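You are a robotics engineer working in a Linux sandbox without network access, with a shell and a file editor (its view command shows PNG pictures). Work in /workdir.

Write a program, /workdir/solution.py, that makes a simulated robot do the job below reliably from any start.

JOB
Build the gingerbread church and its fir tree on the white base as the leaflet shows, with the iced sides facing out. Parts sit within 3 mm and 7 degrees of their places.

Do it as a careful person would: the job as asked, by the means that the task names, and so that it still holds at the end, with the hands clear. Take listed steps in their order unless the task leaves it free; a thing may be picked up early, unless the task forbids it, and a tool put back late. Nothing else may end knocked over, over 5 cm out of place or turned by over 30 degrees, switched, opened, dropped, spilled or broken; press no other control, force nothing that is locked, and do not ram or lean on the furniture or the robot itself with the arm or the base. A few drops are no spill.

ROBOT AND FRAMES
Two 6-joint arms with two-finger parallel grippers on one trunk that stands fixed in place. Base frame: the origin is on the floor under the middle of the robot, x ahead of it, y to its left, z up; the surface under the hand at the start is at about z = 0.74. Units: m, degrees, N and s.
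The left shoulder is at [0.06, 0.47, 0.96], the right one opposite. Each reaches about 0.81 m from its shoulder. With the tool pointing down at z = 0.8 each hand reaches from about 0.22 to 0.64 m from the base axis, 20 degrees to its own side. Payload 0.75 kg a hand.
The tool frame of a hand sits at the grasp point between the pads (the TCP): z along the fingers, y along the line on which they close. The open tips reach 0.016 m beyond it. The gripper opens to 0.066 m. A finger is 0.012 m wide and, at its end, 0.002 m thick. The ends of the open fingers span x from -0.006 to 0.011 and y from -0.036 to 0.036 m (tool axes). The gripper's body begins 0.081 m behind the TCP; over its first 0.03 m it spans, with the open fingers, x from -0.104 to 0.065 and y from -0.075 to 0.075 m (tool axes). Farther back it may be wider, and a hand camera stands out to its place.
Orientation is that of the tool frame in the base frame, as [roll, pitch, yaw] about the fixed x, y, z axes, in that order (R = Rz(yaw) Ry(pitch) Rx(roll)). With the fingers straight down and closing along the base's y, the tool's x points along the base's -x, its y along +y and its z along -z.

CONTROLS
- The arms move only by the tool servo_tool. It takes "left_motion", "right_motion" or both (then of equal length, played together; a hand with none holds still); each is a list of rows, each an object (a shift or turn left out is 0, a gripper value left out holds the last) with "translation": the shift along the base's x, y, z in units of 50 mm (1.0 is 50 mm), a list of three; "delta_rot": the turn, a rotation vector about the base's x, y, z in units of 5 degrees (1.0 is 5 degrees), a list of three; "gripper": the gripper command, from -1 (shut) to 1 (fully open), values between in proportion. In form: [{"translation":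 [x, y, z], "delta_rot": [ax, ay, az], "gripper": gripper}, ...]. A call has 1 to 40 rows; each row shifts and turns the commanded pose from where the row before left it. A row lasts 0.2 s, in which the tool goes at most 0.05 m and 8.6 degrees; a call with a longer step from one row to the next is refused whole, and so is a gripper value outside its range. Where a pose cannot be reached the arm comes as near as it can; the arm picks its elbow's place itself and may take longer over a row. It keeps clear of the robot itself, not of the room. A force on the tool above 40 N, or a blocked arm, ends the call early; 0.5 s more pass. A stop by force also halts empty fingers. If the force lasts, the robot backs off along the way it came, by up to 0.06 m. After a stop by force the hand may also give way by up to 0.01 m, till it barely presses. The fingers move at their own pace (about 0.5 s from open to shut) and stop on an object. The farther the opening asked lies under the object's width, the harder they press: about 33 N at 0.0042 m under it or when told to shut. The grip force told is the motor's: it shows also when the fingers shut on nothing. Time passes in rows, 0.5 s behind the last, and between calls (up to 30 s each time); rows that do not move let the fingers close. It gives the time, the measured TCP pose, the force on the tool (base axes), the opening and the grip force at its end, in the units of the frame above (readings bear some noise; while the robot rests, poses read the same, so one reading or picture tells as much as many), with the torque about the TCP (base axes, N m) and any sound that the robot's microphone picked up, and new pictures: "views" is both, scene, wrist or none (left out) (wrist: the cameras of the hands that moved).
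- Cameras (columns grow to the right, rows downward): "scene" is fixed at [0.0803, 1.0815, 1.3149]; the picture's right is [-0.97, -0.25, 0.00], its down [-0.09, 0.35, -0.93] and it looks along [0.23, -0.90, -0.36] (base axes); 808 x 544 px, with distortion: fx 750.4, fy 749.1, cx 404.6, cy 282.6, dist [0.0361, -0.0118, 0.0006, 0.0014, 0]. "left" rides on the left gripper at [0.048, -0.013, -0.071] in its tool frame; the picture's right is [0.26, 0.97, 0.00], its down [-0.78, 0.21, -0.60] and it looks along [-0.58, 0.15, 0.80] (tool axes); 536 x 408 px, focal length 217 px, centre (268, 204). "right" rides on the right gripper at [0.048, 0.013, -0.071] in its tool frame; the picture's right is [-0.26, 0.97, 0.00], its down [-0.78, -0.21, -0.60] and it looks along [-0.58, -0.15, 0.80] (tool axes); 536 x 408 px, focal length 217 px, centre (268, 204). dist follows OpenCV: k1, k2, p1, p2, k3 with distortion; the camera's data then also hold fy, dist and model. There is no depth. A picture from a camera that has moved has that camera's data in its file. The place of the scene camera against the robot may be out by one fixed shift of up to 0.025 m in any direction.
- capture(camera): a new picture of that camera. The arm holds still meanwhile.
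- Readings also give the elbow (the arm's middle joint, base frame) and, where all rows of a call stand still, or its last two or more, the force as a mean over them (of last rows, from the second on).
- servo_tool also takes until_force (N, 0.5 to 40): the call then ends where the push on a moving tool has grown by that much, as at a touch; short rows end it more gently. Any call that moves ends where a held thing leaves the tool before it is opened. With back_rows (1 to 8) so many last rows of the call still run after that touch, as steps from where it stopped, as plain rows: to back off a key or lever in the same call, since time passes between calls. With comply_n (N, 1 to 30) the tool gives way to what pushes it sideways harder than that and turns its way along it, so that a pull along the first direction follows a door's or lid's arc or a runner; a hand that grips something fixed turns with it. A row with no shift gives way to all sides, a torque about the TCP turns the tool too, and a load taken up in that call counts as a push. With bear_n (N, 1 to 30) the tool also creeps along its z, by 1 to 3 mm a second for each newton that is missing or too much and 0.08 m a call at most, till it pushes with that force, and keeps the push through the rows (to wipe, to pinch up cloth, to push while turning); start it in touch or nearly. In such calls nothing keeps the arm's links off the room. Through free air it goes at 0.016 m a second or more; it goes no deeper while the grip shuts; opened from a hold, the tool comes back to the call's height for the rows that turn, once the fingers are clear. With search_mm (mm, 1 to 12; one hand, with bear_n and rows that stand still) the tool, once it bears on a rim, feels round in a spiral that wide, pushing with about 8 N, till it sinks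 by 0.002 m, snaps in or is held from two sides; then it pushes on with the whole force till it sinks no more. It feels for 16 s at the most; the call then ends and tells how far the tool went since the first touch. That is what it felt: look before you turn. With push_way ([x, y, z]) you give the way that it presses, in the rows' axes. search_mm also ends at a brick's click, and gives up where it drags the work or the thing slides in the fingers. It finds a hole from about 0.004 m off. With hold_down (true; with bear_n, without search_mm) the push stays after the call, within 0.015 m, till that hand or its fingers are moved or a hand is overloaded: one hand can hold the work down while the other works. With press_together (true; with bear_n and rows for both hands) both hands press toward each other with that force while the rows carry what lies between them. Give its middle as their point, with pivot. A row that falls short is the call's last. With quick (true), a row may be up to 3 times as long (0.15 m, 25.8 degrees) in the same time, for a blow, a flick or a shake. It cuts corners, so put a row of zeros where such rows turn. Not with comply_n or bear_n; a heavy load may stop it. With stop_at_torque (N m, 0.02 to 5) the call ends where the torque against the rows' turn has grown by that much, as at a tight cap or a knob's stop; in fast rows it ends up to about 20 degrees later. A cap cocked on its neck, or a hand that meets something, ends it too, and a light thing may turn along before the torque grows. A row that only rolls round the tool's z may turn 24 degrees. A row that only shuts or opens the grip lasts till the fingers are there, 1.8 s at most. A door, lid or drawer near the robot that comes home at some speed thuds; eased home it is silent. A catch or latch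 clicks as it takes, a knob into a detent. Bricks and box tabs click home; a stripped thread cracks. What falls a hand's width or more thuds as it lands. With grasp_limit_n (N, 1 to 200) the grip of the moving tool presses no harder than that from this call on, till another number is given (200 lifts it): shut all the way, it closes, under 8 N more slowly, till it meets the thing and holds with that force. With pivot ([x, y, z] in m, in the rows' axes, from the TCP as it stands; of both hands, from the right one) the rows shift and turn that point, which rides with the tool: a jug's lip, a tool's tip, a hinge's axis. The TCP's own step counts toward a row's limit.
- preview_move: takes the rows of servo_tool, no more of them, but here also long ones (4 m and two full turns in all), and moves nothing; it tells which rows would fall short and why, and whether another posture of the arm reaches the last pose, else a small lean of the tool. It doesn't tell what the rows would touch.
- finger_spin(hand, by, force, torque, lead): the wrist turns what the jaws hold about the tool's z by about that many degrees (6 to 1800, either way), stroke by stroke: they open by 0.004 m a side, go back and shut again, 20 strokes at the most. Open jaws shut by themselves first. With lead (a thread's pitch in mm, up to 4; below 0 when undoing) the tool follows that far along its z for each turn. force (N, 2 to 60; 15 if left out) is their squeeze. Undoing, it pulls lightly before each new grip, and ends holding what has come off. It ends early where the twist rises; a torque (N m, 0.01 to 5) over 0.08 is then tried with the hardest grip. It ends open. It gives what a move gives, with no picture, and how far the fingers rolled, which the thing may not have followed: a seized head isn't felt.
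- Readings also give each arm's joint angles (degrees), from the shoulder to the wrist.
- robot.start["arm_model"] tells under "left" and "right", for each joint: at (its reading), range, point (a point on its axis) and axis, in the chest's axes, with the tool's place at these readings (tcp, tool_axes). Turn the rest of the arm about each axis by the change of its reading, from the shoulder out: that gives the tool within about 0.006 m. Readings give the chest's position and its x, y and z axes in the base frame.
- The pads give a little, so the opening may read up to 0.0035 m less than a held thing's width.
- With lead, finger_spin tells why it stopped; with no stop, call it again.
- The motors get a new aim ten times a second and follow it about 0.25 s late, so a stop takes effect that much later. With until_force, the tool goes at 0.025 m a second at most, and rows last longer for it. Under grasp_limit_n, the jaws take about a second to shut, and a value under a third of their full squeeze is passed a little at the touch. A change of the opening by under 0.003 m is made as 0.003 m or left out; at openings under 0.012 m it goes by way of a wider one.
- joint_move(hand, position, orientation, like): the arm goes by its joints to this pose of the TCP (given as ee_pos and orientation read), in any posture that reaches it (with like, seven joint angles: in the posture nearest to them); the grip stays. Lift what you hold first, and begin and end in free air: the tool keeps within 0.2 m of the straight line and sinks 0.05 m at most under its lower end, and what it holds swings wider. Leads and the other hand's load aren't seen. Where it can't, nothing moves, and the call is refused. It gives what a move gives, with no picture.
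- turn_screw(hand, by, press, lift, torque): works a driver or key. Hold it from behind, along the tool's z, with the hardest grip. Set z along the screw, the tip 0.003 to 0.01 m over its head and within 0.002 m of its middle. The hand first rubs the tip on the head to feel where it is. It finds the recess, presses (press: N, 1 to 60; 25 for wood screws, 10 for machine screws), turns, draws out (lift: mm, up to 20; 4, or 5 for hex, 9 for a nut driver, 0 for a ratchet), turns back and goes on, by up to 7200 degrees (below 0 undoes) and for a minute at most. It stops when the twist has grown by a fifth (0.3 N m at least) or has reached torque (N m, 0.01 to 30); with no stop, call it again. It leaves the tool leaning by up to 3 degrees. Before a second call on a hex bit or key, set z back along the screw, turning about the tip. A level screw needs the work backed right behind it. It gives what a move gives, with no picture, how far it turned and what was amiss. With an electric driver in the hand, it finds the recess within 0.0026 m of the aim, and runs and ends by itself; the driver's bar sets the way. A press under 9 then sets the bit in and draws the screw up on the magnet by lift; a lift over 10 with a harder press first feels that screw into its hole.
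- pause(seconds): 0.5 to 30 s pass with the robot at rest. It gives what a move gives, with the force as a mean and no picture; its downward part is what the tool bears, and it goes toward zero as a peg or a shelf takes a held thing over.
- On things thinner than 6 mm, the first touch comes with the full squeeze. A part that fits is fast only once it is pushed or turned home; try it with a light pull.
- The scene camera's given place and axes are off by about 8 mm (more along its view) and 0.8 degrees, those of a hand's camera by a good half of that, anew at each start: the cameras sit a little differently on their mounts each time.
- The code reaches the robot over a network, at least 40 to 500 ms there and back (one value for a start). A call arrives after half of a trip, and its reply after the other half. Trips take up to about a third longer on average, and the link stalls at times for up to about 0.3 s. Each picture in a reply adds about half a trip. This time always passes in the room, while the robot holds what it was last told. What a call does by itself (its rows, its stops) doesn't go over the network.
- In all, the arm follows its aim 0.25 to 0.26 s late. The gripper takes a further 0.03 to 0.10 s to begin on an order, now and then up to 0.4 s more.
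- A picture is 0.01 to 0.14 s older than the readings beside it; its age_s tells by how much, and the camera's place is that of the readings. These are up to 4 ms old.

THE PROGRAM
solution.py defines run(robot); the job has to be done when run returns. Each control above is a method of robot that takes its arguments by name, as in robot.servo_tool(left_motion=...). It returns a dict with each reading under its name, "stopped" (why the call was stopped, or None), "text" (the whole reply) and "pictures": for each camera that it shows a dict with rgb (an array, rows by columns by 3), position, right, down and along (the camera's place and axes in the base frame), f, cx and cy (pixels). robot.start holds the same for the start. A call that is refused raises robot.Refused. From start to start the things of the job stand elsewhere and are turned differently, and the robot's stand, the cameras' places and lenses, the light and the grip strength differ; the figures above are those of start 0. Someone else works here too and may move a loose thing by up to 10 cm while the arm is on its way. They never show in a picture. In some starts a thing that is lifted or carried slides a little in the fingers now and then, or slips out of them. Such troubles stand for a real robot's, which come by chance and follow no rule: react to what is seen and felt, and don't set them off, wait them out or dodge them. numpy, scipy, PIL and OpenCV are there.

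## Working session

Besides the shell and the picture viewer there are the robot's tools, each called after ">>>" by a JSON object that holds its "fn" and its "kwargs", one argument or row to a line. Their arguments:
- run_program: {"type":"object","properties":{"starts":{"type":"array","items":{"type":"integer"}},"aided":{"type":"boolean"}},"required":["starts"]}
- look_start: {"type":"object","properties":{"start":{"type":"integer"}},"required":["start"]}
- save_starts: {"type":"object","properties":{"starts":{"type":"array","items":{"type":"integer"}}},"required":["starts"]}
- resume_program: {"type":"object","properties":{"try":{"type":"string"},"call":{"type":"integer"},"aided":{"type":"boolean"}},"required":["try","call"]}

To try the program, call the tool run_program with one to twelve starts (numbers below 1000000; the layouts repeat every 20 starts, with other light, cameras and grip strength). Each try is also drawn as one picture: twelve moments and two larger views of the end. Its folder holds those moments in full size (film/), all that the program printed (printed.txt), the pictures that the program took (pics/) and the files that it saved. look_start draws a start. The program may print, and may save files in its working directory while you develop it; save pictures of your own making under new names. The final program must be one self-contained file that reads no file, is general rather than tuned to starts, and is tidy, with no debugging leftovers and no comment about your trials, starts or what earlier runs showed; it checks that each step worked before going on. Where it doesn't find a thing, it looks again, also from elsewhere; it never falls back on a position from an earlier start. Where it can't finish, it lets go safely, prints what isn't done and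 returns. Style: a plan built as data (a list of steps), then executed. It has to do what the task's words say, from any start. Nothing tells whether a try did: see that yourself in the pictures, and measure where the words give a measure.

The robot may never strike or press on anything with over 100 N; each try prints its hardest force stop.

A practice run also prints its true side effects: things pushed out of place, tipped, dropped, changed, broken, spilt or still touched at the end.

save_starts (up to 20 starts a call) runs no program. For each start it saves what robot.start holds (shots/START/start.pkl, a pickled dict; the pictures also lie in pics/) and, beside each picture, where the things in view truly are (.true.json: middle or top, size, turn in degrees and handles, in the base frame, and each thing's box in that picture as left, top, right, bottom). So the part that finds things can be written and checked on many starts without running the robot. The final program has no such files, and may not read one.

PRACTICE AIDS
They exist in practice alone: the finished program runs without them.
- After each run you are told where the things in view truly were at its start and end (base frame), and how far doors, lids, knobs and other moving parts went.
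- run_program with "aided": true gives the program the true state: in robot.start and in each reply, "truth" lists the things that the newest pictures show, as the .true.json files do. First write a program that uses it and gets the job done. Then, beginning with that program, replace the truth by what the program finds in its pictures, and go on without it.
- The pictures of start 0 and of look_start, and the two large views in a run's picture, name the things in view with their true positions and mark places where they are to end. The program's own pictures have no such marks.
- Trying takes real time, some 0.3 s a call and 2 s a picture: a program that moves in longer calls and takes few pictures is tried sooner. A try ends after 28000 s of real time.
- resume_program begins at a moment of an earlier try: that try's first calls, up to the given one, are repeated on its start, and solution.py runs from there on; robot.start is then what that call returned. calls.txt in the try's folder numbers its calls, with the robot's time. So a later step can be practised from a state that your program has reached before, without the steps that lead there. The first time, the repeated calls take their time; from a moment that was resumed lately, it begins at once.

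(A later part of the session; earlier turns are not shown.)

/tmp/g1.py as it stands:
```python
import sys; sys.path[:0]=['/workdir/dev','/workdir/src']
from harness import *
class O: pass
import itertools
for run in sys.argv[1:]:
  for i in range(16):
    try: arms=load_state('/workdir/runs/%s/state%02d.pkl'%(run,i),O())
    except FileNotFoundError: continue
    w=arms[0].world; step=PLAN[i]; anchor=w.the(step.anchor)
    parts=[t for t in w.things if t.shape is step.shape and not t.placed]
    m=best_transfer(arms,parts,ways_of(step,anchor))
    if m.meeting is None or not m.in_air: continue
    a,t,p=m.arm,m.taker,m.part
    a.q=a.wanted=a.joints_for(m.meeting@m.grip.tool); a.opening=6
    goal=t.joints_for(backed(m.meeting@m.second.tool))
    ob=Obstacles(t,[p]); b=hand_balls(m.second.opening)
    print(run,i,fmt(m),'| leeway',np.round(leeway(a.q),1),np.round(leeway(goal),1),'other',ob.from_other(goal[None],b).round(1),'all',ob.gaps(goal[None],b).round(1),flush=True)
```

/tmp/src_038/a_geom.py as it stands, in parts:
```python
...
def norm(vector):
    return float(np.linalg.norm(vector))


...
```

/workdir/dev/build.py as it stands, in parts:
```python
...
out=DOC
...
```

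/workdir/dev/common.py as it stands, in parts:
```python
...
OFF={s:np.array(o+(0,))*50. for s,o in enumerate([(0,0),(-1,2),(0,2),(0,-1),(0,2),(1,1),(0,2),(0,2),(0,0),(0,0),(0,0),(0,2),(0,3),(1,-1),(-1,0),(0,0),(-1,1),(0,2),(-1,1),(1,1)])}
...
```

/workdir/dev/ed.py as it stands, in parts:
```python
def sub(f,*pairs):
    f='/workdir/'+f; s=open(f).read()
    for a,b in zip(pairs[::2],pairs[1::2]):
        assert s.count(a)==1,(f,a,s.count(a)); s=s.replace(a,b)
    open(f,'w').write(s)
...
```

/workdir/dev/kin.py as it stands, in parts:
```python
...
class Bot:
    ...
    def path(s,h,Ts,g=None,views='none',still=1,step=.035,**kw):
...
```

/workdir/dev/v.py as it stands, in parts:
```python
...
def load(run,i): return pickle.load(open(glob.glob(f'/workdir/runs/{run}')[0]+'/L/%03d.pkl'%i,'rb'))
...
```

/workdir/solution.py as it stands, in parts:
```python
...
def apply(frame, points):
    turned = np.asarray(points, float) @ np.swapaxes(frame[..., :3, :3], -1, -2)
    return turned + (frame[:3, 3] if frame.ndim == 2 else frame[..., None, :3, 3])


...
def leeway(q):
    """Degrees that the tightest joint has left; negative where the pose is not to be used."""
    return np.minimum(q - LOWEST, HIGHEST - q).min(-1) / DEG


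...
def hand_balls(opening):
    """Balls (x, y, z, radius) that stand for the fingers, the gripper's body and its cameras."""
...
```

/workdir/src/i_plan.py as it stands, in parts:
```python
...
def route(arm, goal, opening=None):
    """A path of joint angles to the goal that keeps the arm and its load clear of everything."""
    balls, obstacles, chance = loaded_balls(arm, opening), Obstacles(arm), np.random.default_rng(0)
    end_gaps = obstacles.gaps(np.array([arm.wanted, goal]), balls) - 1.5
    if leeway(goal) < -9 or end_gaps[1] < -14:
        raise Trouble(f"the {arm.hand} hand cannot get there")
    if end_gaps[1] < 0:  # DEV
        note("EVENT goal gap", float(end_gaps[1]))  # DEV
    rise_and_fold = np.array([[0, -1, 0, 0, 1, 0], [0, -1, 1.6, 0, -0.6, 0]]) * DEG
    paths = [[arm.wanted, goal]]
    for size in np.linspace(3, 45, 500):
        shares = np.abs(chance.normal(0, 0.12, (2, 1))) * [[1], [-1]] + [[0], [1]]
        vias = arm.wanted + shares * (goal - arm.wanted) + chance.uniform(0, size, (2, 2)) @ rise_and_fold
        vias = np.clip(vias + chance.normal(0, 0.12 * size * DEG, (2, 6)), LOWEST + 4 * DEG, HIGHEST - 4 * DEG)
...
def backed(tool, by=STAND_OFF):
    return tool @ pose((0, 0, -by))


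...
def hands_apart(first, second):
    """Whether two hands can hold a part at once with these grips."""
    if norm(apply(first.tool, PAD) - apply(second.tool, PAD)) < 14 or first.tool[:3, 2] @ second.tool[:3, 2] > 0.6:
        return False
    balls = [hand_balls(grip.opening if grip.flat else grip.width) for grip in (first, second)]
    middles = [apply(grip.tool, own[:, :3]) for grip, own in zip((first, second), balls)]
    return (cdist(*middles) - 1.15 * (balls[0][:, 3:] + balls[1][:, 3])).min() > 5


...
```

```bash
cd /workdir && cat > /tmp/e.py <<'E'
import sys; sys.path.insert(0,'dev')
from ed import sub
sub('src/i_plan.py','''    """Whether two hands can hold a part at once with these grips."""''','''    """Whether two hands can hold a part at once with these grips, and the second has room to come in."""''',
'''    balls = [hand_balls(grip.opening if grip.flat else grip.width) for grip in (first, second)]
    middles = [apply(grip.tool, own[:, :3]) for grip, own in zip((first, second), balls)]
    return (cdist(*middles) - 1.15 * (balls[0][:, 3:] + balls[1][:, 3])).min() > 5
''','''    a, b = (hand_balls(grip.opening if grip.flat else grip.width) for grip in (first, second))
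    holding, radii = apply(first.tool, a[:, :3]), a[:, 3:] + b[:, 3]
    return all((cdist(holding, apply(tool, b[:, :3])) > needed).all()
               for tool, needed in ((second.tool, 1.15 * radii + 5), (backed(second.tool), radii + 3)))
''',
'''    if leeway(goal) < -9 or end_gaps[1] < -14:
''','''    if leeway(goal) < -9 or end_gaps[1] < (-28 if arm.other.held else -14):  # hands that pass a part come closer
''')
E
python /tmp/e.py && python /tmp/g1.py 036_start92 & (sleep 3; cd /workdir; python /tmp/g1.py 038_start83 036_start73); wait; cd /workdir; python dev/build.py && cp solution.py /tmp/solution_040.py && diff solution.py /tmp/solution_039.py; python -m pyflakes solution.py 2>/dev/null | head
```

```text
036_start92 0 4.9 gable wall right [-20.   0.  68.] t20 -> left [ 0.  0. 78.] t50 at [195.  30. 929.] | leeway 46.6 48.9 other [25.7] all [25.7]
036_start92 1 4.7 gable wall right [20.  0. 68.] t50 -> left [ 0.  0. 78.] t30 at [297. -40. 929.] | leeway 47.5 46.6 other [14.6] all [14.6]
036_start92 2 7.4 long wall right [44.  0. 55.] t70 -> left [ 0.  0. 52.] t10 at [198.  45. 944.] | leeway 43.8 44.7 other [-5.5] all [-5.5]
038_start83 5 3.9 narrow tower wall left [-8.  0. 88.] t50 -> right [  0.   0. 108.] t20 at [219.   1. 900.] | leeway 47.5 48.6 other [21.5] all [21.5]
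038_start83 6 5.4 wide tower wall left [14.  0. 88.] t40 -> right [  7.   0. 118.] t30 at [201. -20. 893.] | leeway 46.6 48.5 other [15.4] all [15.4]
038_start83 13 5.4 spire foot left [10.  0. 44.] t20 -> right [ 0.  0. 23.] t50 at [220.   0. 962.] | leeway 50.7 50.2 other [-5.1] all [-5.1]
036_start73 4 7.8 narrow tower wall left [ 10.   0. 116.] t0 -> right [-10.   0. 116.] t80 at [282.  -2. 921.] | leeway 46.8 43.7 other [32.9] all [32.9]
036_start73 5 4.8 narrow tower wall left [-8.  0. 88.] t50 -> right [  0.   0. 108.] t30 at [213.  -6. 903.] | leeway 46.7 48.7 other [31.9] all [31.9]
036_start73 6 7.9 wide tower wall left [14.  0. 88.] t40 -> right [  7.   0. 118.] t40 at [195. -28. 898.] | leeway 45.7 48.6 other [25.1] all [25.1]
036_start73 13 6.3 spire foot left [10.  0. 44.] t10 -> right [ 0.  0. 23.] t60 at [223.  -3. 964.] | leeway 51.7 50.8 other [-4.6] all [-4.6]
2362 lines; long: [] []
1284c1284
<     if leeway(goal) < -9 or end_gaps[1] < (-28 if arm.other.held else -14):  # hands that pass a part come closer
---
>     if leeway(goal) < -9 or end_gaps[1] < -14:
1504c1504
<     """Whether two hands can hold a part at once with these grips, and the second has room to come in."""
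---
>     """Whether two hands can hold a part at once with these grips."""
1507,1510c1507,1509
<     a, b = (hand_balls(grip.opening if grip.flat else grip.width) for grip in (first, second))
<     holding, radii = apply(first.tool, a[:, :3]), a[:, 3:] + b[:, 3]
<     return all((cdist(holding, apply(tool, b[:, :3])) > needed).all()
<                for tool, needed in ((second.tool, 1.15 * radii + 5), (backed(second.tool), radii + 3)))
---
>     balls = [hand_balls(grip.opening if grip.flat else grip.width) for grip in (first, second)]
>     middles = [apply(grip.tool, own[:, :3]) for grip, own in zip((first, second), balls)]
>     return (cdist(*middles) - 1.15 * (balls[0][:, 3:] + balls[1][:, 3])).min() > 5
```

```bash
cd /workdir && cat > /tmp/e.py <<'E'
import sys; sys.path.insert(0,'dev')
from ed import sub
sub('src/i_plan.py','''with these grips, and the second has room to come in."""''','''with these grips, and each has room to come in and draw back."""''',
'''    holding, radii = apply(first.tool, a[:, :3]), a[:, 3:] + b[:, 3]
    return all((cdist(holding, apply(tool, b[:, :3])) > needed).all()
               for tool, needed in ((second.tool, 1.15 * radii + 5), (backed(second.tool), radii + 3)))
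''','''    radii = a[:, 3:] + b[:, 3]
    moments = ((first.tool, second.tool, 1.15 * radii + 5),
               (first.tool, backed(second.tool), radii + 2), (backed(first.tool), second.tool, radii + 2))
    return all((cdist(apply(one, a[:, :3]), apply(two, b[:, :3])) > needed).all() for one, two, needed in moments)
''')
E
python /tmp/e.py && (python /tmp/g1.py 036_start92 029_start72 & python /tmp/g1.py 038_start83 036_start73; wait); python dev/build.py && cp solution.py /tmp/solution_040.py; rm -rf /tmp/src_040; cp -r src /tmp/src_040
```

```text
036_start92 0 4.9 gable wall right [-20.   0.  68.] t20 -> left [ 0.  0. 78.] t50 at [195.  30. 929.] | leeway 46.6 48.9 other [25.7] all [25.7]
036_start92 1 4.7 gable wall right [20.  0. 68.] t50 -> left [ 0.  0. 78.] t30 at [297. -40. 929.] | leeway 47.5 46.6 other [14.6] all [14.6]
036_start92 2 7.4 long wall right [44.  0. 55.] t70 -> left [ 0.  0. 52.] t10 at [198.  45. 944.] | leeway 43.8 44.7 other [-5.5] all [-5.5]
038_start83 5 3.9 narrow tower wall left [-8.  0. 88.] t50 -> right [  0.   0. 108.] t20 at [219.   1. 900.] | leeway 47.5 48.6 other [21.5] all [21.5]
038_start83 6 5.4 wide tower wall left [14.  0. 88.] t40 -> right [  7.   0. 118.] t30 at [201. -20. 893.] | leeway 46.6 48.5 other [15.4] all [15.4]
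038_start83 13 5.4 spire foot left [10.  0. 44.] t20 -> right [ 0.  0. 23.] t50 at [220.   0. 962.] | leeway 50.7 50.2 other [-5.1] all [-5.1]
036_start73 4 7.8 narrow tower wall left [ 10.   0. 116.] t0 -> right [-10.   0. 116.] t80 at [282.  -2. 921.] | leeway 46.8 43.7 other [32.9] all [32.9]
036_start73 5 4.8 narrow tower wall left [-8.  0. 88.] t50 -> right [  0.   0. 108.] t30 at [213.  -6. 903.] | leeway 46.7 48.7 other [31.9] all [31.9]
036_start73 6 7.9 wide tower wall left [14.  0. 88.] t40 -> right [  7.   0. 118.] t40 at [195. -28. 898.] | leeway 45.7 48.6 other [25.1] all [25.1]
036_start73 13 6.3 spire foot left [10.  0. 44.] t10 -> right [ 0.  0. 23.] t60 at [223.  -3. 964.] | leeway 51.7 50.8 other [-4.6] all [-4.6]
029_start72 0 4.9 gable wall right [-20.   0.  68.] t20 -> left [ 0.  0. 78.] t50 at [195.  30. 929.] | leeway 46.8 48.6 other [25.7] all [25.7]
029_start72 1 4.7 gable wall right [20.  0. 68.] t50 -> left [ 0.  0. 78.] t30 at [297. -40. 930.] | leeway 47.5 46.5 other [14.6] all [14.6]
029_start72 2 7.4 long wall right [44.  0. 55.] t70 -> left [ 0.  0. 52.] t10 at [198.  45. 945.] | leeway 43.8 44.3 other [-5.5] all [-5.5]
2363 lines; long: [] []
```

>>> {"fn": "run_program", "kwargs": {
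  "starts": [132,152,123,133,120,124,126,129,131,135,137,138]
}}

```text
start 132: the program ran to its end; ended at 1042 s after 390 calls; force stops 0; side effects: none; picture: runs/040_start132/film.png
truly, at the start (base frame, m): gingerbread gable wall middle [0.53, -0.12, 0.802], turned -90.0 degrees; gingerbread gable wall middle [0.53, -0.265, 0.802], turned -90.0 degrees; gingerbread long wall middle [0.44, -0.135, 0.785], turned -90.0 degrees; gingerbread long wall middle [0.44, -0.275, 0.785], turned -90.0 degrees; gingerbread narrow tower wall middle [0.53, 0.49, 0.813], turned -90.0 degrees; gingerbread narrow tower wall middle [0.53, 0.405, 0.813], turned -90.0 degrees; gingerbread wide tower wall middle [0.53, 0.315, 0.813], turned -90.0 degrees; gingerbread wide tower wall middle [0.425, 0.475, 0.813], turned -90.0 degrees; gingerbread spire foot middle [0.425, 0.32, 0.779], turned -90.0 degrees; gingerbread spire top middle [0.425, 0.395, 0.804], turned -90.0 degrees; gingerbread fir tree foot middle [0.315, 0.36, 0.777], turned -90.0 degrees; gingerbread fir tree top middle [0.315, 0.46, 0.787], turned -90.0 degrees; gingerbread roof middle [0.3, 0.0, 0.762], turned -90.0 degrees; gingerbread roof middle [0.3, 0.19, 0.762], turned -90.0 degrees; peppermint stick middle [0.295, -0.23, 0.763], turned -90.0 degrees; gingerbread tower lid middle [0.363, -0.338, 0.757], turned 70.0 degrees
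truly, at the end (base frame, m): gingerbread gable wall middle [0.46, -0.019, 0.808], turned 0.0 degrees; gingerbread gable wall middle [0.46, 0.103, 0.808], turned 180.0 degrees; gingerbread long wall middle [0.419, 0.042, 0.791], turned -90.0 degrees; gingerbread narrow tower wall middle [0.46, 0.173, 0.819], turned 180.0 degrees; gingerbread wide tower wall middle [0.434, 0.149, 0.82], turned -90.0 degrees; gingerbread wide tower wall middle [0.486, 0.15, 0.819], turned 90.0 degrees; gingerbread spire foot middle [0.46, 0.149, 0.912], turned -180.0 degrees; gingerbread spire top middle [0.46, 0.149, 0.946], turned 90.0 degrees; gingerbread fir tree foot middle [0.415, 0.212, 0.783], turned -180.0 degrees; gingerbread fir tree top middle [0.415, 0.211, 0.805], turned 90.0 degrees; gingerbread roof middle [0.425, 0.043, 0.85], turned -90.0 degrees; gingerbread roof middle [0.495, 0.042, 0.85], turned 90.0 degrees; peppermint stick middle [0.46, 0.042, 0.867], turned 90.0 degrees; gingerbread tower lid middle [0.46, 0.149, 0.884], turned 90.0 degrees

start 152: the program ran to its end; ended at 1103 s after 404 calls; force stops 0; side effects: none; picture: runs/040_start152/film.png
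truly, at the start (base frame, m): gingerbread gable wall middle [0.53, -0.12, 0.802], turned -90.0 degrees; gingerbread gable wall middle [0.53, -0.265, 0.802], turned -90.0 degrees; gingerbread long wall middle [0.44, -0.135, 0.785], turned -90.0 degrees; gingerbread long wall middle [0.44, -0.275, 0.785], turned -90.0 degrees; gingerbread narrow tower wall middle [0.53, 0.49, 0.813], turned -90.0 degrees; gingerbread narrow tower wall middle [0.53, 0.405, 0.813], turned -90.0 degrees; gingerbread wide tower wall middle [0.53, 0.315, 0.813], turned -90.0 degrees; gingerbread wide tower wall middle [0.425, 0.475, 0.813], turned -90.0 degrees; gingerbread spire foot middle [0.425, 0.32, 0.779], turned -90.0 degrees; gingerbread spire top middle [0.425, 0.395, 0.804], turned -90.0 degrees; gingerbread fir tree foot middle [0.315, 0.36, 0.777], turned -90.0 degrees; gingerbread fir tree top middle [0.315, 0.46, 0.787], turned -90.0 degrees; gingerbread roof middle [0.3, 0.0, 0.762], turned -90.0 degrees; gingerbread roof middle [0.3, 0.19, 0.762], turned -90.0 degrees; peppermint stick middle [0.295, -0.23, 0.763], turned -90.0 degrees; gingerbread tower lid middle [0.363, -0.338, 0.757], turned 70.0 degrees
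truly, at the end (base frame, m): gingerbread gable wall middle [0.46, -0.019, 0.808], turned 0.0 degrees; gingerbread gable wall middle [0.46, 0.103, 0.808], turned 180.0 degrees; gingerbread long wall middle [0.419, 0.042, 0.791], turned -90.0 degrees; gingerbread narrow tower wall middle [0.46, 0.173, 0.819], turned 180.0 degrees; gingerbread wide tower wall middle [0.434, 0.15, 0.819], turned -90.0 degrees; gingerbread wide tower wall middle [0.486, 0.15, 0.819], turned 90.0 degrees; gingerbread spire foot middle [0.461, 0.149, 0.912], turned -180.0 degrees; gingerbread spire top middle [0.46, 0.149, 0.945], turned 90.0 degrees; gingerbread fir tree foot middle [0.415, 0.212, 0.783], turned 180.0 degrees; gingerbread fir tree top middle [0.415, 0.212, 0.805], turned 91.0 degrees; gingerbread roof middle [0.425, 0.043, 0.85], turned -90.0 degrees; gingerbread roof middle [0.495, 0.041, 0.85], turned 90.0 degrees; peppermint stick middle [0.46, 0.042, 0.867], turned 90.0 degrees; gingerbread tower lid middle [0.46, 0.149, 0.883], turned -89.0 degrees
Mishap: the tower lid was not between the fingers.

start 123: the program ran to its end; ended at 1080 s after 368 calls; force stops 0; side effects: none; picture: runs/040_start123/film.png
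truly, at the start (base frame, m): gingerbread gable wall middle [0.53, -0.32, 0.802], turned -90.0 degrees; gingerbread gable wall middle [0.53, -0.465, 0.802], turned -90.0 degrees; gingerbread long wall middle [0.44, -0.335, 0.785], turned -90.0 degrees; gingerbread long wall middle [0.44, -0.475, 0.785], turned -90.0 degrees; gingerbread narrow tower wall middle [0.53, 0.29, 0.813], turned -90.0 degrees; gingerbread narrow tower wall middle [0.53, 0.205, 0.813], turned -90.0 degrees; gingerbread wide tower wall middle [0.53, 0.115, 0.813], turned -90.0 degrees; gingerbread wide tower wall middle [0.425, 0.275, 0.813], turned -90.0 degrees; gingerbread spire foot middle [0.425, 0.12, 0.779], turned -90.0 degrees; gingerbread spire top middle [0.425, 0.195, 0.804], turned -90.0 degrees; gingerbread fir tree foot middle [0.315, 0.16, 0.777], turned -90.0 degrees; gingerbread fir tree top middle [0.315, 0.26, 0.787], turned -90.0 degrees; gingerbread roof middle [0.3, -0.2, 0.762], turned -90.0 degrees; gingerbread roof middle [0.3, -0.01, 0.762], turned -90.0 degrees; peppermint stick middle [0.295, -0.43, 0.763], turned -90.0 degrees; gingerbread tower lid middle [0.37, -0.452, 0.757], turned -167.0 degrees
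truly, at the end (base frame, m): gingerbread gable wall middle [0.46, -0.219, 0.808], turned 0.0 degrees; gingerbread gable wall middle [0.46, -0.097, 0.808], turned 180.0 degrees; gingerbread long wall middle [0.419, -0.157, 0.791], turned -90.0 degrees; gingerbread narrow tower wall middle [0.46, -0.073, 0.819], turned 0.0 degrees; gingerbread narrow tower wall middle [0.46, -0.027, 0.819], turned -180.0 degrees; gingerbread wide tower wall middle [0.434, -0.05, 0.819], turned -90.0 degrees; gingerbread wide tower wall middle [0.486, -0.05, 0.819], turned 90.0 degrees; gingerbread spire foot middle [0.46, -0.05, 0.912], turned 0.0 degrees; gingerbread spire top middle [0.46, -0.05, 0.946], turned -90.0 degrees; gingerbread fir tree foot middle [0.416, 0.012, 0.783], turned 180.0 degrees; gingerbread fir tree top middle [0.415, 0.012, 0.805], turned 91.0 degrees; gingerbread roof middle [0.495, -0.157, 0.85], turned 90.0 degrees; gingerbread roof middle [0.425, -0.158, 0.85], turned 90.0 degrees; peppermint stick middle [0.46, -0.158, 0.867], turned 90.0 degrees; gingerbread tower lid middle [0.461, -0.05, 0.883], turned 90.0 degrees
Mishap: the fir tree top sits 12 mm and 10 degrees off.
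Mishap: the fir tree top cannot be brought to its place by either arm.

start 133: the program ran to its end; ended at 935 s after 345 calls; force stops 0; side effects: none; picture: runs/040_start133/film.png
truly, at the start (base frame, m): gingerbread gable wall middle [0.58, -0.32, 0.802], turned -90.0 degrees; gingerbread gable wall middle [0.58, -0.465, 0.802], turned -90.0 degrees; gingerbread long wall middle [0.49, -0.335, 0.785], turned -90.0 degrees; gingerbread long wall middle [0.49, -0.475, 0.785], turned -90.0 degrees; gingerbread narrow tower wall middle [0.58, 0.29, 0.813], turned -90.0 degrees; gingerbread narrow tower wall middle [0.58, 0.205, 0.813], turned -90.0 degrees; gingerbread wide tower wall middle [0.58, 0.115, 0.813], turned -90.0 degrees; gingerbread wide tower wall middle [0.475, 0.275, 0.813], turned -90.0 degrees; gingerbread spire foot middle [0.475, 0.12, 0.779], turned -90.0 degrees; gingerbread spire top middle [0.475, 0.195, 0.804], turned -90.0 degrees; gingerbread fir tree foot middle [0.365, 0.16, 0.777], turned -90.0 degrees; gingerbread fir tree top middle [0.365, 0.26, 0.787], turned -90.0 degrees; gingerbread roof middle [0.35, -0.2, 0.762], turned -90.0 degrees; gingerbread roof middle [0.35, -0.01, 0.762], turned -90.0 degrees; peppermint stick middle [0.345, -0.43, 0.763], turned -90.0 degrees; gingerbread tower lid middle [0.408, -0.449, 0.757], turned 142.0 degrees
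truly, at the end (base frame, m): gingerbread gable wall middle [0.51, -0.219, 0.808], turned 0.0 degrees; gingerbread gable wall middle [0.51, -0.097, 0.808], turned 180.0 degrees; gingerbread long wall middle [0.469, -0.158, 0.791], turned -90.0 degrees; gingerbread narrow tower wall middle [0.51, -0.028, 0.82], turned -180.0 degrees; gingerbread wide tower wall middle [0.484, -0.05, 0.819], turned -90.0 degrees; gingerbread wide tower wall middle [0.536, -0.05, 0.819], turned 90.0 degrees; gingerbread spire foot middle [0.51, -0.05, 0.912], turned 0.0 degrees; gingerbread spire top middle [0.511, -0.05, 0.945], turned -90.0 degrees; gingerbread fir tree foot middle [0.465, 0.012, 0.783], turned 180.0 degrees; gingerbread fir tree top middle [0.465, 0.011, 0.805], turned 90.0 degrees; gingerbread roof middle [0.475, -0.158, 0.85], turned -90.0 degrees; gingerbread roof middle [0.545, -0.158, 0.85], turned -90.0 degrees; peppermint stick middle [0.51, -0.158, 0.867], turned 90.0 degrees; gingerbread tower lid middle [0.511, -0.05, 0.883], turned -90.0 degrees

start 120: the program ran to its end; ended at 971 s after 357 calls; force stops 0; side effects: none; picture: runs/040_start120/film.png
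truly, at the start (base frame, m): gingerbread gable wall middle [0.53, -0.27, 0.802], turned -90.0 degrees; gingerbread gable wall middle [0.53, -0.415, 0.802], turned -90.0 degrees; gingerbread long wall middle [0.44, -0.285, 0.785], turned -90.0 degrees; gingerbread long wall middle [0.44, -0.425, 0.785], turned -90.0 degrees; gingerbread narrow tower wall middle [0.53, 0.34, 0.813], turned -90.0 degrees; gingerbread narrow tower wall middle [0.53, 0.255, 0.813], turned -90.0 degrees; gingerbread wide tower wall middle [0.53, 0.165, 0.813], turned -90.0 degrees; gingerbread wide tower wall middle [0.425, 0.325, 0.813], turned -90.0 degrees; gingerbread spire foot middle [0.425, 0.17, 0.779], turned -90.0 degrees; gingerbread spire top middle [0.425, 0.245, 0.804], turned -90.0 degrees; gingerbread fir tree foot middle [0.315, 0.21, 0.777], turned -90.0 degrees; gingerbread fir tree top middle [0.315, 0.31, 0.787], turned -90.0 degrees; gingerbread roof middle [0.3, -0.15, 0.762], turned -90.0 degrees; gingerbread roof middle [0.3, 0.04, 0.762], turned -90.0 degrees; peppermint stick middle [0.295, -0.38, 0.763], turned -90.0 degrees; gingerbread tower lid middle [0.38, -0.345, 0.757], turned 160.0 degrees
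truly, at the end (base frame, m): gingerbread gable wall middle [0.46, -0.169, 0.808], turned 0.0 degrees; gingerbread gable wall middle [0.46, -0.047, 0.808], turned 180.0 degrees; gingerbread long wall middle [0.419, -0.108, 0.791], turned -90.0 degrees; gingerbread narrow tower wall middle [0.461, 0.023, 0.82], turned -180.0 degrees; gingerbread wide tower wall middle [0.434, 0.0, 0.819], turned -90.0 degrees; gingerbread wide tower wall middle [0.486, 0.0, 0.819], turned 90.0 degrees; gingerbread spire foot middle [0.46, 0.0, 0.912], turned -180.0 degrees; gingerbread spire top middle [0.46, 0.0, 0.946], turned -90.0 degrees; gingerbread fir tree foot middle [0.416, 0.062, 0.783], turned -180.0 degrees; gingerbread fir tree top middle [0.416, 0.061, 0.805], turned 91.0 degrees; gingerbread roof middle [0.495, -0.108, 0.85], turned 90.0 degrees; gingerbread roof middle [0.425, -0.108, 0.85], turned 90.0 degrees; peppermint stick middle [0.46, -0.109, 0.867], turned 90.0 degrees; gingerbread tower lid middle [0.461, 0.0, 0.884], turned 90.0 degrees

start 124: the program ran to its end; ended at 1141 s after 385 calls; force stops 0; side effects: none; picture: runs/040_start124/film.png
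truly, at the start (base frame, m): gingerbread gable wall middle [0.53, -0.17, 0.802], turned -90.0 degrees; gingerbread gable wall middle [0.53, -0.315, 0.802], turned -90.0 degrees; gingerbread long wall middle [0.44, -0.185, 0.785], turned -90.0 degrees; gingerbread long wall middle [0.44, -0.325, 0.785], turned -90.0 degrees; gingerbread narrow tower wall middle [0.53, 0.44, 0.813], turned -90.0 degrees; gingerbread narrow tower wall middle [0.53, 0.355, 0.813], turned -90.0 degrees; gingerbread wide tower wall middle [0.53, 0.265, 0.813], turned -90.0 degrees; gingerbread wide tower wall middle [0.425, 0.425, 0.813], turned -90.0 degrees; gingerbread spire foot middle [0.425, 0.27, 0.779], turned -90.0 degrees; gingerbread spire top middle [0.425, 0.345, 0.804], turned -90.0 degrees; gingerbread fir tree foot middle [0.315, 0.31, 0.777], turned -90.0 degrees; gingerbread fir tree top middle [0.315, 0.41, 0.787], turned -90.0 degrees; gingerbread roof middle [0.3, -0.05, 0.762], turned -90.0 degrees; gingerbread roof middle [0.3, 0.14, 0.762], turned -90.0 degrees; peppermint stick middle [0.295, -0.28, 0.763], turned -90.0 degrees; gingerbread tower lid middle [0.379, -0.314, 0.757], turned 62.0 degrees
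truly, at the end (base frame, m): gingerbread gable wall middle [0.461, -0.069, 0.808], turned 0.0 degrees; gingerbread gable wall middle [0.461, 0.053, 0.808], turned 180.0 degrees; gingerbread long wall middle [0.42, -0.008, 0.791], turned -90.0 degrees; gingerbread narrow tower wall middle [0.461, 0.123, 0.819], turned 180.0 degrees; gingerbread wide tower wall middle [0.434, 0.099, 0.82], turned -90.0 degrees; gingerbread wide tower wall middle [0.486, 0.1, 0.819], turned 91.0 degrees; gingerbread spire foot middle [0.46, 0.1, 0.912], turned -179.0 degrees; gingerbread spire top middle [0.46, 0.1, 0.946], turned 90.0 degrees; gingerbread fir tree foot middle [0.415, 0.162, 0.783], turned 180.0 degrees; gingerbread fir tree top middle [0.416, 0.161, 0.805], turned 91.0 degrees; gingerbread roof middle [0.496, -0.008, 0.85], turned -90.0 degrees; gingerbread roof middle [0.426, -0.008, 0.85], turned 90.0 degrees; peppermint stick middle [0.461, -0.007, 0.867], turned 90.0 degrees; gingerbread tower lid middle [0.461, 0.1, 0.884], turned -89.0 degrees
Mishap: the roof slipped out of the fingers.

start 126: the program ran to its end; ended at 1099 s after 361 calls; force stops 0; side effects: none; picture: runs/040_start126/film.png
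truly, at the start (base frame, m): gingerbread gable wall middle [0.53, -0.17, 0.802], turned -90.0 degrees; gingerbread gable wall middle [0.53, -0.315, 0.802], turned -90.0 degrees; gingerbread long wall middle [0.44, -0.185, 0.785], turned -90.0 degrees; gingerbread long wall middle [0.44, -0.325, 0.785], turned -90.0 degrees; gingerbread narrow tower wall middle [0.53, 0.44, 0.813], turned -90.0 degrees; gingerbread narrow tower wall middle [0.53, 0.355, 0.813], turned -90.0 degrees; gingerbread wide tower wall middle [0.53, 0.265, 0.813], turned -90.0 degrees; gingerbread wide tower wall middle [0.425, 0.425, 0.813], turned -90.0 degrees; gingerbread spire foot middle [0.425, 0.27, 0.779], turned -90.0 degrees; gingerbread spire top middle [0.425, 0.345, 0.804], turned -90.0 degrees; gingerbread fir tree foot middle [0.315, 0.31, 0.777], turned -90.0 degrees; gingerbread fir tree top middle [0.315, 0.41, 0.787], turned -90.0 degrees; gingerbread roof middle [0.3, -0.05, 0.762], turned -90.0 degrees; gingerbread roof middle [0.3, 0.14, 0.762], turned -90.0 degrees; peppermint stick middle [0.295, -0.28, 0.763], turned -90.0 degrees; gingerbread tower lid middle [0.355, -0.294, 0.757], turned -151.0 degrees
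truly, at the end (base frame, m): gingerbread gable wall middle [0.46, -0.069, 0.808], turned 0.0 degrees; gingerbread gable wall middle [0.46, 0.053, 0.808], turned 180.0 degrees; gingerbread long wall middle [0.419, -0.008, 0.791], turned -90.0 degrees; gingerbread narrow tower wall middle [0.461, 0.077, 0.819], turned 1.0 degrees; gingerbread narrow tower wall middle [0.461, 0.123, 0.82], turned 180.0 degrees; gingerbread wide tower wall middle [0.434, 0.1, 0.819], turned -90.0 degrees; gingerbread wide tower wall middle [0.486, 0.1, 0.819], turned 90.0 degrees; gingerbread spire foot middle [0.46, 0.1, 0.912], turned -180.0 degrees; gingerbread spire top middle [0.46, 0.1, 0.946], turned 90.0 degrees; gingerbread fir tree foot middle [0.416, 0.162, 0.783], turned 180.0 degrees; gingerbread fir tree top middle [0.416, 0.163, 0.805], turned 91.0 degrees; gingerbread roof middle [0.495, -0.008, 0.85], turned -90.0 degrees; gingerbread roof middle [0.425, -0.008, 0.85], turned 90.0 degrees; peppermint stick middle [0.46, -0.008, 0.867], turned 90.0 degrees; gingerbread tower lid middle [0.461, 0.099, 0.883], turned -90.0 degrees

start 129: the program ran to its end; ended at 986 s after 350 calls; force stops 0; side effects: none; picture: runs/040_start129/film.png
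truly, at the start (base frame, m): gingerbread gable wall middle [0.53, -0.27, 0.802], turned -90.0 degrees; gingerbread gable wall middle [0.53, -0.415, 0.802], turned -90.0 degrees; gingerbread long wall middle [0.44, -0.285, 0.785], turned -90.0 degrees; gingerbread long wall middle [0.44, -0.425, 0.785], turned -90.0 degrees; gingerbread narrow tower wall middle [0.53, 0.34, 0.813], turned -90.0 degrees; gingerbread narrow tower wall middle [0.53, 0.255, 0.813], turned -90.0 degrees; gingerbread wide tower wall middle [0.53, 0.165, 0.813], turned -90.0 degrees; gingerbread wide tower wall middle [0.425, 0.325, 0.813], turned -90.0 degrees; gingerbread spire foot middle [0.425, 0.17, 0.779], turned -90.0 degrees; gingerbread spire top middle [0.425, 0.245, 0.804], turned -90.0 degrees; gingerbread fir tree foot middle [0.315, 0.21, 0.777], turned -90.0 degrees; gingerbread fir tree top middle [0.315, 0.31, 0.787], turned -90.0 degrees; gingerbread roof middle [0.3, -0.15, 0.762], turned -90.0 degrees; gingerbread roof middle [0.3, 0.04, 0.762], turned -90.0 degrees; peppermint stick middle [0.295, -0.38, 0.763], turned -90.0 degrees; gingerbread tower lid middle [0.362, -0.347, 0.757], turned -69.0 degrees
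truly, at the end (base frame, m): gingerbread gable wall middle [0.463, -0.169, 0.808], turned 0.0 degrees; gingerbread gable wall middle [0.463, -0.047, 0.808], turned 180.0 degrees; gingerbread long wall middle [0.422, -0.108, 0.791], turned -90.0 degrees; gingerbread narrow tower wall middle [0.463, -0.023, 0.819], turned -1.0 degrees; gingerbread narrow tower wall middle [0.463, 0.023, 0.819], turned 180.0 degrees; gingerbread wide tower wall middle [0.436, 0.0, 0.82], turned -90.0 degrees; gingerbread wide tower wall middle [0.489, 0.0, 0.819], turned 90.0 degrees; gingerbread spire foot middle [0.462, 0.001, 0.912], turned -180.0 degrees; gingerbread spire top middle [0.462, 0.001, 0.946], turned -90.0 degrees; gingerbread fir tree foot middle [0.418, 0.062, 0.783], turned 180.0 degrees; gingerbread fir tree top middle [0.417, 0.061, 0.805], turned 90.0 degrees; gingerbread roof middle [0.498, -0.108, 0.85], turned 90.0 degrees; gingerbread roof middle [0.428, -0.108, 0.85], turned 90.0 degrees; peppermint stick middle [0.463, -0.107, 0.867], turned 90.0 degrees; gingerbread tower lid middle [0.462, 0.001, 0.884], turned 90.0 degrees

start 131: the program ran to its end; ended at 918 s after 352 calls; force stops 0; side effects: none; picture: runs/040_start131/film.png
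truly, at the start (base frame, m): gingerbread gable wall middle [0.53, -0.17, 0.802], turned -90.0 degrees; gingerbread gable wall middle [0.53, -0.315, 0.802], turned -90.0 degrees; gingerbread long wall middle [0.44, -0.185, 0.785], turned -90.0 degrees; gingerbread long wall middle [0.44, -0.325, 0.785], turned -90.0 degrees; gingerbread narrow tower wall middle [0.53, 0.44, 0.813], turned -90.0 degrees; gingerbread narrow tower wall middle [0.53, 0.355, 0.813], turned -90.0 degrees; gingerbread wide tower wall middle [0.53, 0.265, 0.813], turned -90.0 degrees; gingerbread wide tower wall middle [0.425, 0.425, 0.813], turned -90.0 degrees; gingerbread spire foot middle [0.425, 0.27, 0.779], turned -90.0 degrees; gingerbread spire top middle [0.425, 0.345, 0.804], turned -90.0 degrees; gingerbread fir tree foot middle [0.315, 0.31, 0.777], turned -90.0 degrees; gingerbread fir tree top middle [0.315, 0.41, 0.787], turned -90.0 degrees; gingerbread roof middle [0.3, -0.05, 0.762], turned -90.0 degrees; gingerbread roof middle [0.3, 0.14, 0.762], turned -90.0 degrees; peppermint stick middle [0.295, -0.28, 0.763], turned -90.0 degrees; gingerbread tower lid middle [0.383, -0.272, 0.757], turned -24.0 degrees
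truly, at the end (base frame, m): gingerbread gable wall middle [0.461, -0.069, 0.808], turned 0.0 degrees; gingerbread gable wall middle [0.46, 0.053, 0.808], turned -180.0 degrees; gingerbread long wall middle [0.419, -0.008, 0.791], turned -90.0 degrees; gingerbread narrow tower wall middle [0.461, 0.077, 0.819], turned 0.0 degrees; gingerbread narrow tower wall middle [0.46, 0.123, 0.819], turned -180.0 degrees; gingerbread wide tower wall middle [0.434, 0.099, 0.819], turned -90.0 degrees; gingerbread wide tower wall middle [0.486, 0.1, 0.819], turned 90.0 degrees; gingerbread spire foot middle [0.46, 0.099, 0.912], turned 179.0 degrees; gingerbread spire top middle [0.46, 0.1, 0.945], turned 89.0 degrees; gingerbread fir tree foot middle [0.416, 0.162, 0.783], turned -180.0 degrees; gingerbread fir tree top middle [0.416, 0.162, 0.805], turned 91.0 degrees; gingerbread roof middle [0.495, -0.008, 0.85], turned -90.0 degrees; gingerbread roof middle [0.425, -0.008, 0.85], turned 90.0 degrees; peppermint stick middle [0.46, -0.007, 0.867], turned 90.0 degrees; gingerbread tower lid middle [0.461, 0.099, 0.883], turned 90.0 degrees

start 135: the program ran to its end; ended at 866 s after 354 calls; force stops 0; side effects: none; picture: runs/040_start135/film.png
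truly, at the start (base frame, m): gingerbread gable wall middle [0.53, -0.27, 0.802], turned -90.0 degrees; gingerbread gable wall middle [0.53, -0.415, 0.802], turned -90.0 degrees; gingerbread long wall middle [0.44, -0.285, 0.785], turned -90.0 degrees; gingerbread long wall middle [0.44, -0.425, 0.785], turned -90.0 degrees; gingerbread narrow tower wall middle [0.53, 0.34, 0.813], turned -90.0 degrees; gingerbread narrow tower wall middle [0.53, 0.255, 0.813], turned -90.0 degrees; gingerbread wide tower wall middle [0.53, 0.165, 0.813], turned -90.0 degrees; gingerbread wide tower wall middle [0.425, 0.325, 0.813], turned -90.0 degrees; gingerbread spire foot middle [0.425, 0.17, 0.779], turned -90.0 degrees; gingerbread spire top middle [0.425, 0.245, 0.804], turned -90.0 degrees; gingerbread fir tree foot middle [0.315, 0.21, 0.777], turned -90.0 degrees; gingerbread fir tree top middle [0.315, 0.31, 0.787], turned -90.0 degrees; gingerbread roof middle [0.3, -0.15, 0.762], turned -90.0 degrees; gingerbread roof middle [0.3, 0.04, 0.762], turned -90.0 degrees; peppermint stick middle [0.295, -0.38, 0.763], turned -90.0 degrees; gingerbread tower lid middle [0.37, -0.351, 0.757], turned -100.0 degrees
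truly, at the end (base frame, m): gingerbread gable wall middle [0.461, -0.169, 0.808], turned 0.0 degrees; gingerbread gable wall middle [0.46, -0.047, 0.808], turned -180.0 degrees; gingerbread long wall middle [0.419, -0.109, 0.791], turned -90.0 degrees; gingerbread narrow tower wall middle [0.46, 0.023, 0.819], turned -180.0 degrees; gingerbread wide tower wall middle [0.434, 0.0, 0.82], turned -90.0 degrees; gingerbread wide tower wall middle [0.486, 0.0, 0.819], turned 90.0 degrees; gingerbread spire foot middle [0.461, 0.0, 0.912], turned -180.0 degrees; gingerbread spire top middle [0.461, 0.0, 0.946], turned -90.0 degrees; gingerbread fir tree foot middle [0.416, 0.062, 0.783], turned -180.0 degrees; gingerbread fir tree top middle [0.416, 0.062, 0.805], turned 90.0 degrees; gingerbread roof middle [0.495, -0.109, 0.85], turned 90.0 degrees; gingerbread roof middle [0.425, -0.108, 0.85], turned 90.0 degrees; peppermint stick middle [0.46, -0.107, 0.867], turned 90.0 degrees; gingerbread tower lid middle [0.461, 0.0, 0.884], turned 90.0 degrees

start 137: the program ran to its end; ended at 1088 s after 354 calls; force stops 0; side effects: none; picture: runs/040_start137/film.png
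truly, at the start (base frame, m): gingerbread gable wall middle [0.53, -0.17, 0.802], turned -90.0 degrees; gingerbread gable wall middle [0.53, -0.315, 0.802], turned -90.0 degrees; gingerbread long wall middle [0.44, -0.185, 0.785], turned -90.0 degrees; gingerbread long wall middle [0.44, -0.325, 0.785], turned -90.0 degrees; gingerbread narrow tower wall middle [0.53, 0.44, 0.813], turned -90.0 degrees; gingerbread narrow tower wall middle [0.53, 0.355, 0.813], turned -90.0 degrees; gingerbread wide tower wall middle [0.53, 0.265, 0.813], turned -90.0 degrees; gingerbread wide tower wall middle [0.425, 0.425, 0.813], turned -90.0 degrees; gingerbread spire foot middle [0.425, 0.27, 0.779], turned -90.0 degrees; gingerbread spire top middle [0.425, 0.345, 0.804], turned -90.0 degrees; gingerbread fir tree foot middle [0.315, 0.31, 0.777], turned -90.0 degrees; gingerbread fir tree top middle [0.315, 0.41, 0.787], turned -90.0 degrees; gingerbread roof middle [0.3, -0.05, 0.762], turned -90.0 degrees; gingerbread roof middle [0.3, 0.14, 0.762], turned -90.0 degrees; peppermint stick middle [0.295, -0.28, 0.763], turned -90.0 degrees; gingerbread tower lid middle [0.35, -0.238, 0.757], turned 4.0 degrees
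truly, at the end (base frame, m): gingerbread gable wall middle [0.461, -0.069, 0.808], turned 0.0 degrees; gingerbread gable wall middle [0.461, 0.053, 0.808], turned -180.0 degrees; gingerbread long wall middle [0.419, -0.008, 0.791], turned -90.0 degrees; gingerbread narrow tower wall middle [0.461, 0.077, 0.819], turned 0.0 degrees; gingerbread narrow tower wall middle [0.461, 0.123, 0.819], turned -179.0 degrees; gingerbread wide tower wall middle [0.434, 0.1, 0.819], turned -90.0 degrees; gingerbread wide tower wall middle [0.486, 0.1, 0.819], turned 90.0 degrees; gingerbread spire foot middle [0.46, 0.099, 0.912], turned -180.0 degrees; gingerbread spire top middle [0.46, 0.099, 0.945], turned 90.0 degrees; gingerbread fir tree foot middle [0.415, 0.162, 0.783], turned -180.0 degrees; gingerbread fir tree top middle [0.416, 0.161, 0.805], turned 90.0 degrees; gingerbread roof middle [0.496, -0.007, 0.85], turned -90.0 degrees; gingerbread roof middle [0.426, -0.008, 0.85], turned 90.0 degrees; peppermint stick middle [0.461, -0.009, 0.867], turned 90.0 degrees; gingerbread tower lid middle [0.461, 0.099, 0.883], turned -89.0 degrees
Mishap: the long wall sits 4 mm and 5 degrees off.
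Mishap: the roof slipped out of the fingers.

start 138: the program ran to its end; ended at 992 s after 348 calls; force stops 0; side effects: none; picture: runs/040_start138/film.png
truly, at the start (base frame, m): gingerbread gable wall middle [0.48, -0.22, 0.802], turned -90.0 degrees; gingerbread gable wall middle [0.48, -0.365, 0.802], turned -90.0 degrees; gingerbread long wall middle [0.39, -0.235, 0.785], turned -90.0 degrees; gingerbread long wall middle [0.39, -0.375, 0.785], turned -90.0 degrees; gingerbread narrow tower wall middle [0.48, 0.39, 0.813], turned -90.0 degrees; gingerbread narrow tower wall middle [0.48, 0.305, 0.813], turned -90.0 degrees; gingerbread wide tower wall middle [0.48, 0.215, 0.813], turned -90.0 degrees; gingerbread wide tower wall middle [0.375, 0.375, 0.813], turned -90.0 degrees; gingerbread spire foot middle [0.375, 0.22, 0.779], turned -90.0 degrees; gingerbread spire top middle [0.375, 0.295, 0.804], turned -90.0 degrees; gingerbread fir tree foot middle [0.265, 0.26, 0.777], turned -90.0 degrees; gingerbread fir tree top middle [0.265, 0.36, 0.787], turned -90.0 degrees; gingerbread roof middle [0.25, -0.1, 0.762], turned -90.0 degrees; gingerbread roof middle [0.25, 0.09, 0.762], turned -90.0 degrees; peppermint stick middle [0.245, -0.33, 0.763], turned -90.0 degrees; gingerbread tower lid middle [0.302, -0.33, 0.757], turned 158.0 degrees
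truly, at the end (base frame, m): gingerbread gable wall middle [0.41, -0.119, 0.808], turned 0.0 degrees; gingerbread gable wall middle [0.411, 0.003, 0.808], turned 180.0 degrees; gingerbread long wall middle [0.369, -0.058, 0.791], turned -90.0 degrees; gingerbread narrow tower wall middle [0.411, 0.073, 0.819], turned -180.0 degrees; gingerbread wide tower wall middle [0.384, 0.049, 0.819], turned -90.0 degrees; gingerbread wide tower wall middle [0.437, 0.05, 0.82], turned 90.0 degrees; gingerbread spire foot middle [0.409, 0.05, 0.912], turned 178.0 degrees; gingerbread spire top middle [0.41, 0.05, 0.946], turned 88.0 degrees; gingerbread fir tree foot middle [0.366, 0.112, 0.783], turned 180.0 degrees; gingerbread fir tree top middle [0.366, 0.112, 0.805], turned 91.0 degrees; gingerbread roof middle [0.445, -0.058, 0.85], turned 90.0 degrees; gingerbread roof middle [0.375, -0.058, 0.85], turned 90.0 degrees; peppermint stick middle [0.41, -0.058, 0.867], turned 90.0 degrees; gingerbread tower lid middle [0.41, 0.05, 0.884], turned -91.0 degrees
```

View /workdir/runs/040_start129/film.png

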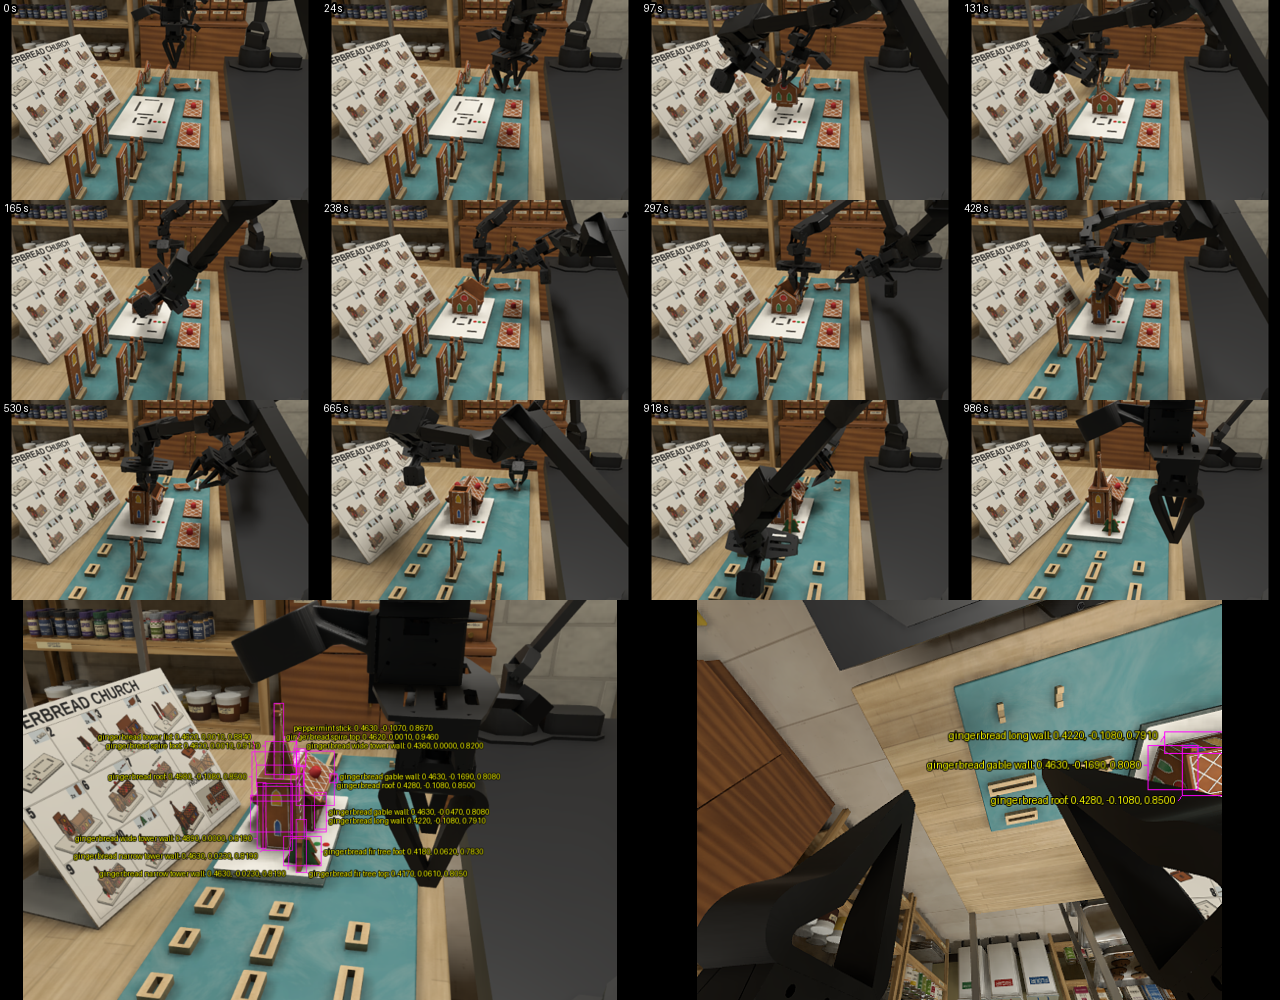

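```bash
cd /workdir; ls runs/040_start129/film runs/040_start129/pics | head -40; ls runs/040_start129/pics | wc -l; ls runs/040_start129/pics | tail -8; cat start0/pics/000_scene.true.json 2>/dev/null | head -c 1500; ls shots | head
```

```text
runs/040_start129/film:
00_0s.png
01_24s.png
02_97s.png
03_131s.png
04_165s.png
05_238s.png
06_297s.png
07_428s.png
08_530s.png
09_665s.png
10_918s.png
11_986s.png

runs/040_start129/pics:
000_left.json
000_left.png
000_right.json
000_right.png
000_scene.json
000_scene.png
001_left.json
001_left.png
002_right.json
002_right.png
003_right.json
003_right.png
005_left.json
005_left.png
006_right.json
006_right.png
008_right.json
008_right.png
009_right.json
009_right.png
011_right.json
011_right.png
012_left.json
012_left.png
014_left.json
290
392_left.json
392_left.png
393_right.json
393_right.png
396_left.json
396_left.png
398_right.json
398_right.png
0
1
10
11
12
13
14
15
16
17
```

```bash
cd /workdir && cat > /tmp/g5.py <<'E'
import sys; sys.path[:0]=['/workdir/dev','/workdir/src']
from harness import *
for d in sorted(glob.glob('/workdir/runs/03[68]_start*')):
    st=int(d.split('start')[1]); off=np.array(OFF[st%20])*(50 if abs(np.array(OFF)).max()<10 else 1)
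    last=None; out=[]
    for f in sorted(glob.glob(d+'/L/*.pkl')):
        r=pickle.load(open(f,'rb'))
        T=r['truth']
        if not T: continue
        if last is None and f.endswith('000.pkl') and st==60: print(str(T)[:300])
        v=[]
        for t in (T if isinstance(T,list) else sum(T.values(),[])):
            if 'gable' in t['name']:
                m=np.array(t['middle'])*1000; m[:2]-=off
                for y in (-169,-47):
                    e=m-(460,y,808)
                    if abs(e[2])<0.8 and norm(e[:2])<8: v.append(e[:2])
        if v:
            e=np.mean(v,0)
            if last is None or norm(e-last)>1.2: out.append('#%s(n%d %s) %s'%(f[-7:-4],r['n'],r['things'][r['focus']][0].name,e.round(1))); last=e
    print(d[-11:],' ; '.join(out))
E
python /tmp/g5.py 2>&1 | cut -c1-330
```

```text
Traceback (most recent call last):
  File "/tmp/g5.py", line 4, in <module>
    st=int(d.split('start')[1]); off=np.array(OFF[st%20])*(50 if abs(np.array(OFF)).max()<10 else 1)
                                                                 ~~~^^^^^^^^^^^^^^^
TypeError: bad operand type for abs(): 'dict'
```

```bash
cd /workdir && grep -n OFF dev/common.py | cut -c1-200; sed -i 's/off=np.array(OFF\[st%20\]).*/off=np.array(OFF[st%20])[:2]*1.0/' /tmp/g5.py; python /tmp/g5.py 2>&1 | cut -c1-330
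```

```text
7:OFF={s:np.array(o+(0,))*50. for s,o in enumerate([(0,0),(-1,2),(0,2),(0,-1),(0,2),(1,1),(0,2),(0,2),(0,0),(0,0),(0,0),(0,2),(0,3),(1,-1),(-1,0),(0,0),(-1,1),(0,2),(-1,1),(1,1)])}
[{'name': 'gingerbread gable wall', 'centre': [0.53, -0.27, 0.802], 'size': [0.132, 0.008, 0.104], 'yaw': -90.0, 'tilt': 0, 'foot_top_z': [0.75, 0.854]}, {'name': 'gingerbread gable wall', 'centre': [0.53, -0.415, 0.802], 'size': [0.132, 0.008, 0.104], 'yaw': -90.0, 'tilt': 0, 'foot_top_z': [0.75, 0
Traceback (most recent call last):
  File "/tmp/g5.py", line 14, in <module>
    m=np.array(t['middle'])*1000; m[:2]-=off
               ~^^^^^^^^^^
KeyError: 'middle'
```

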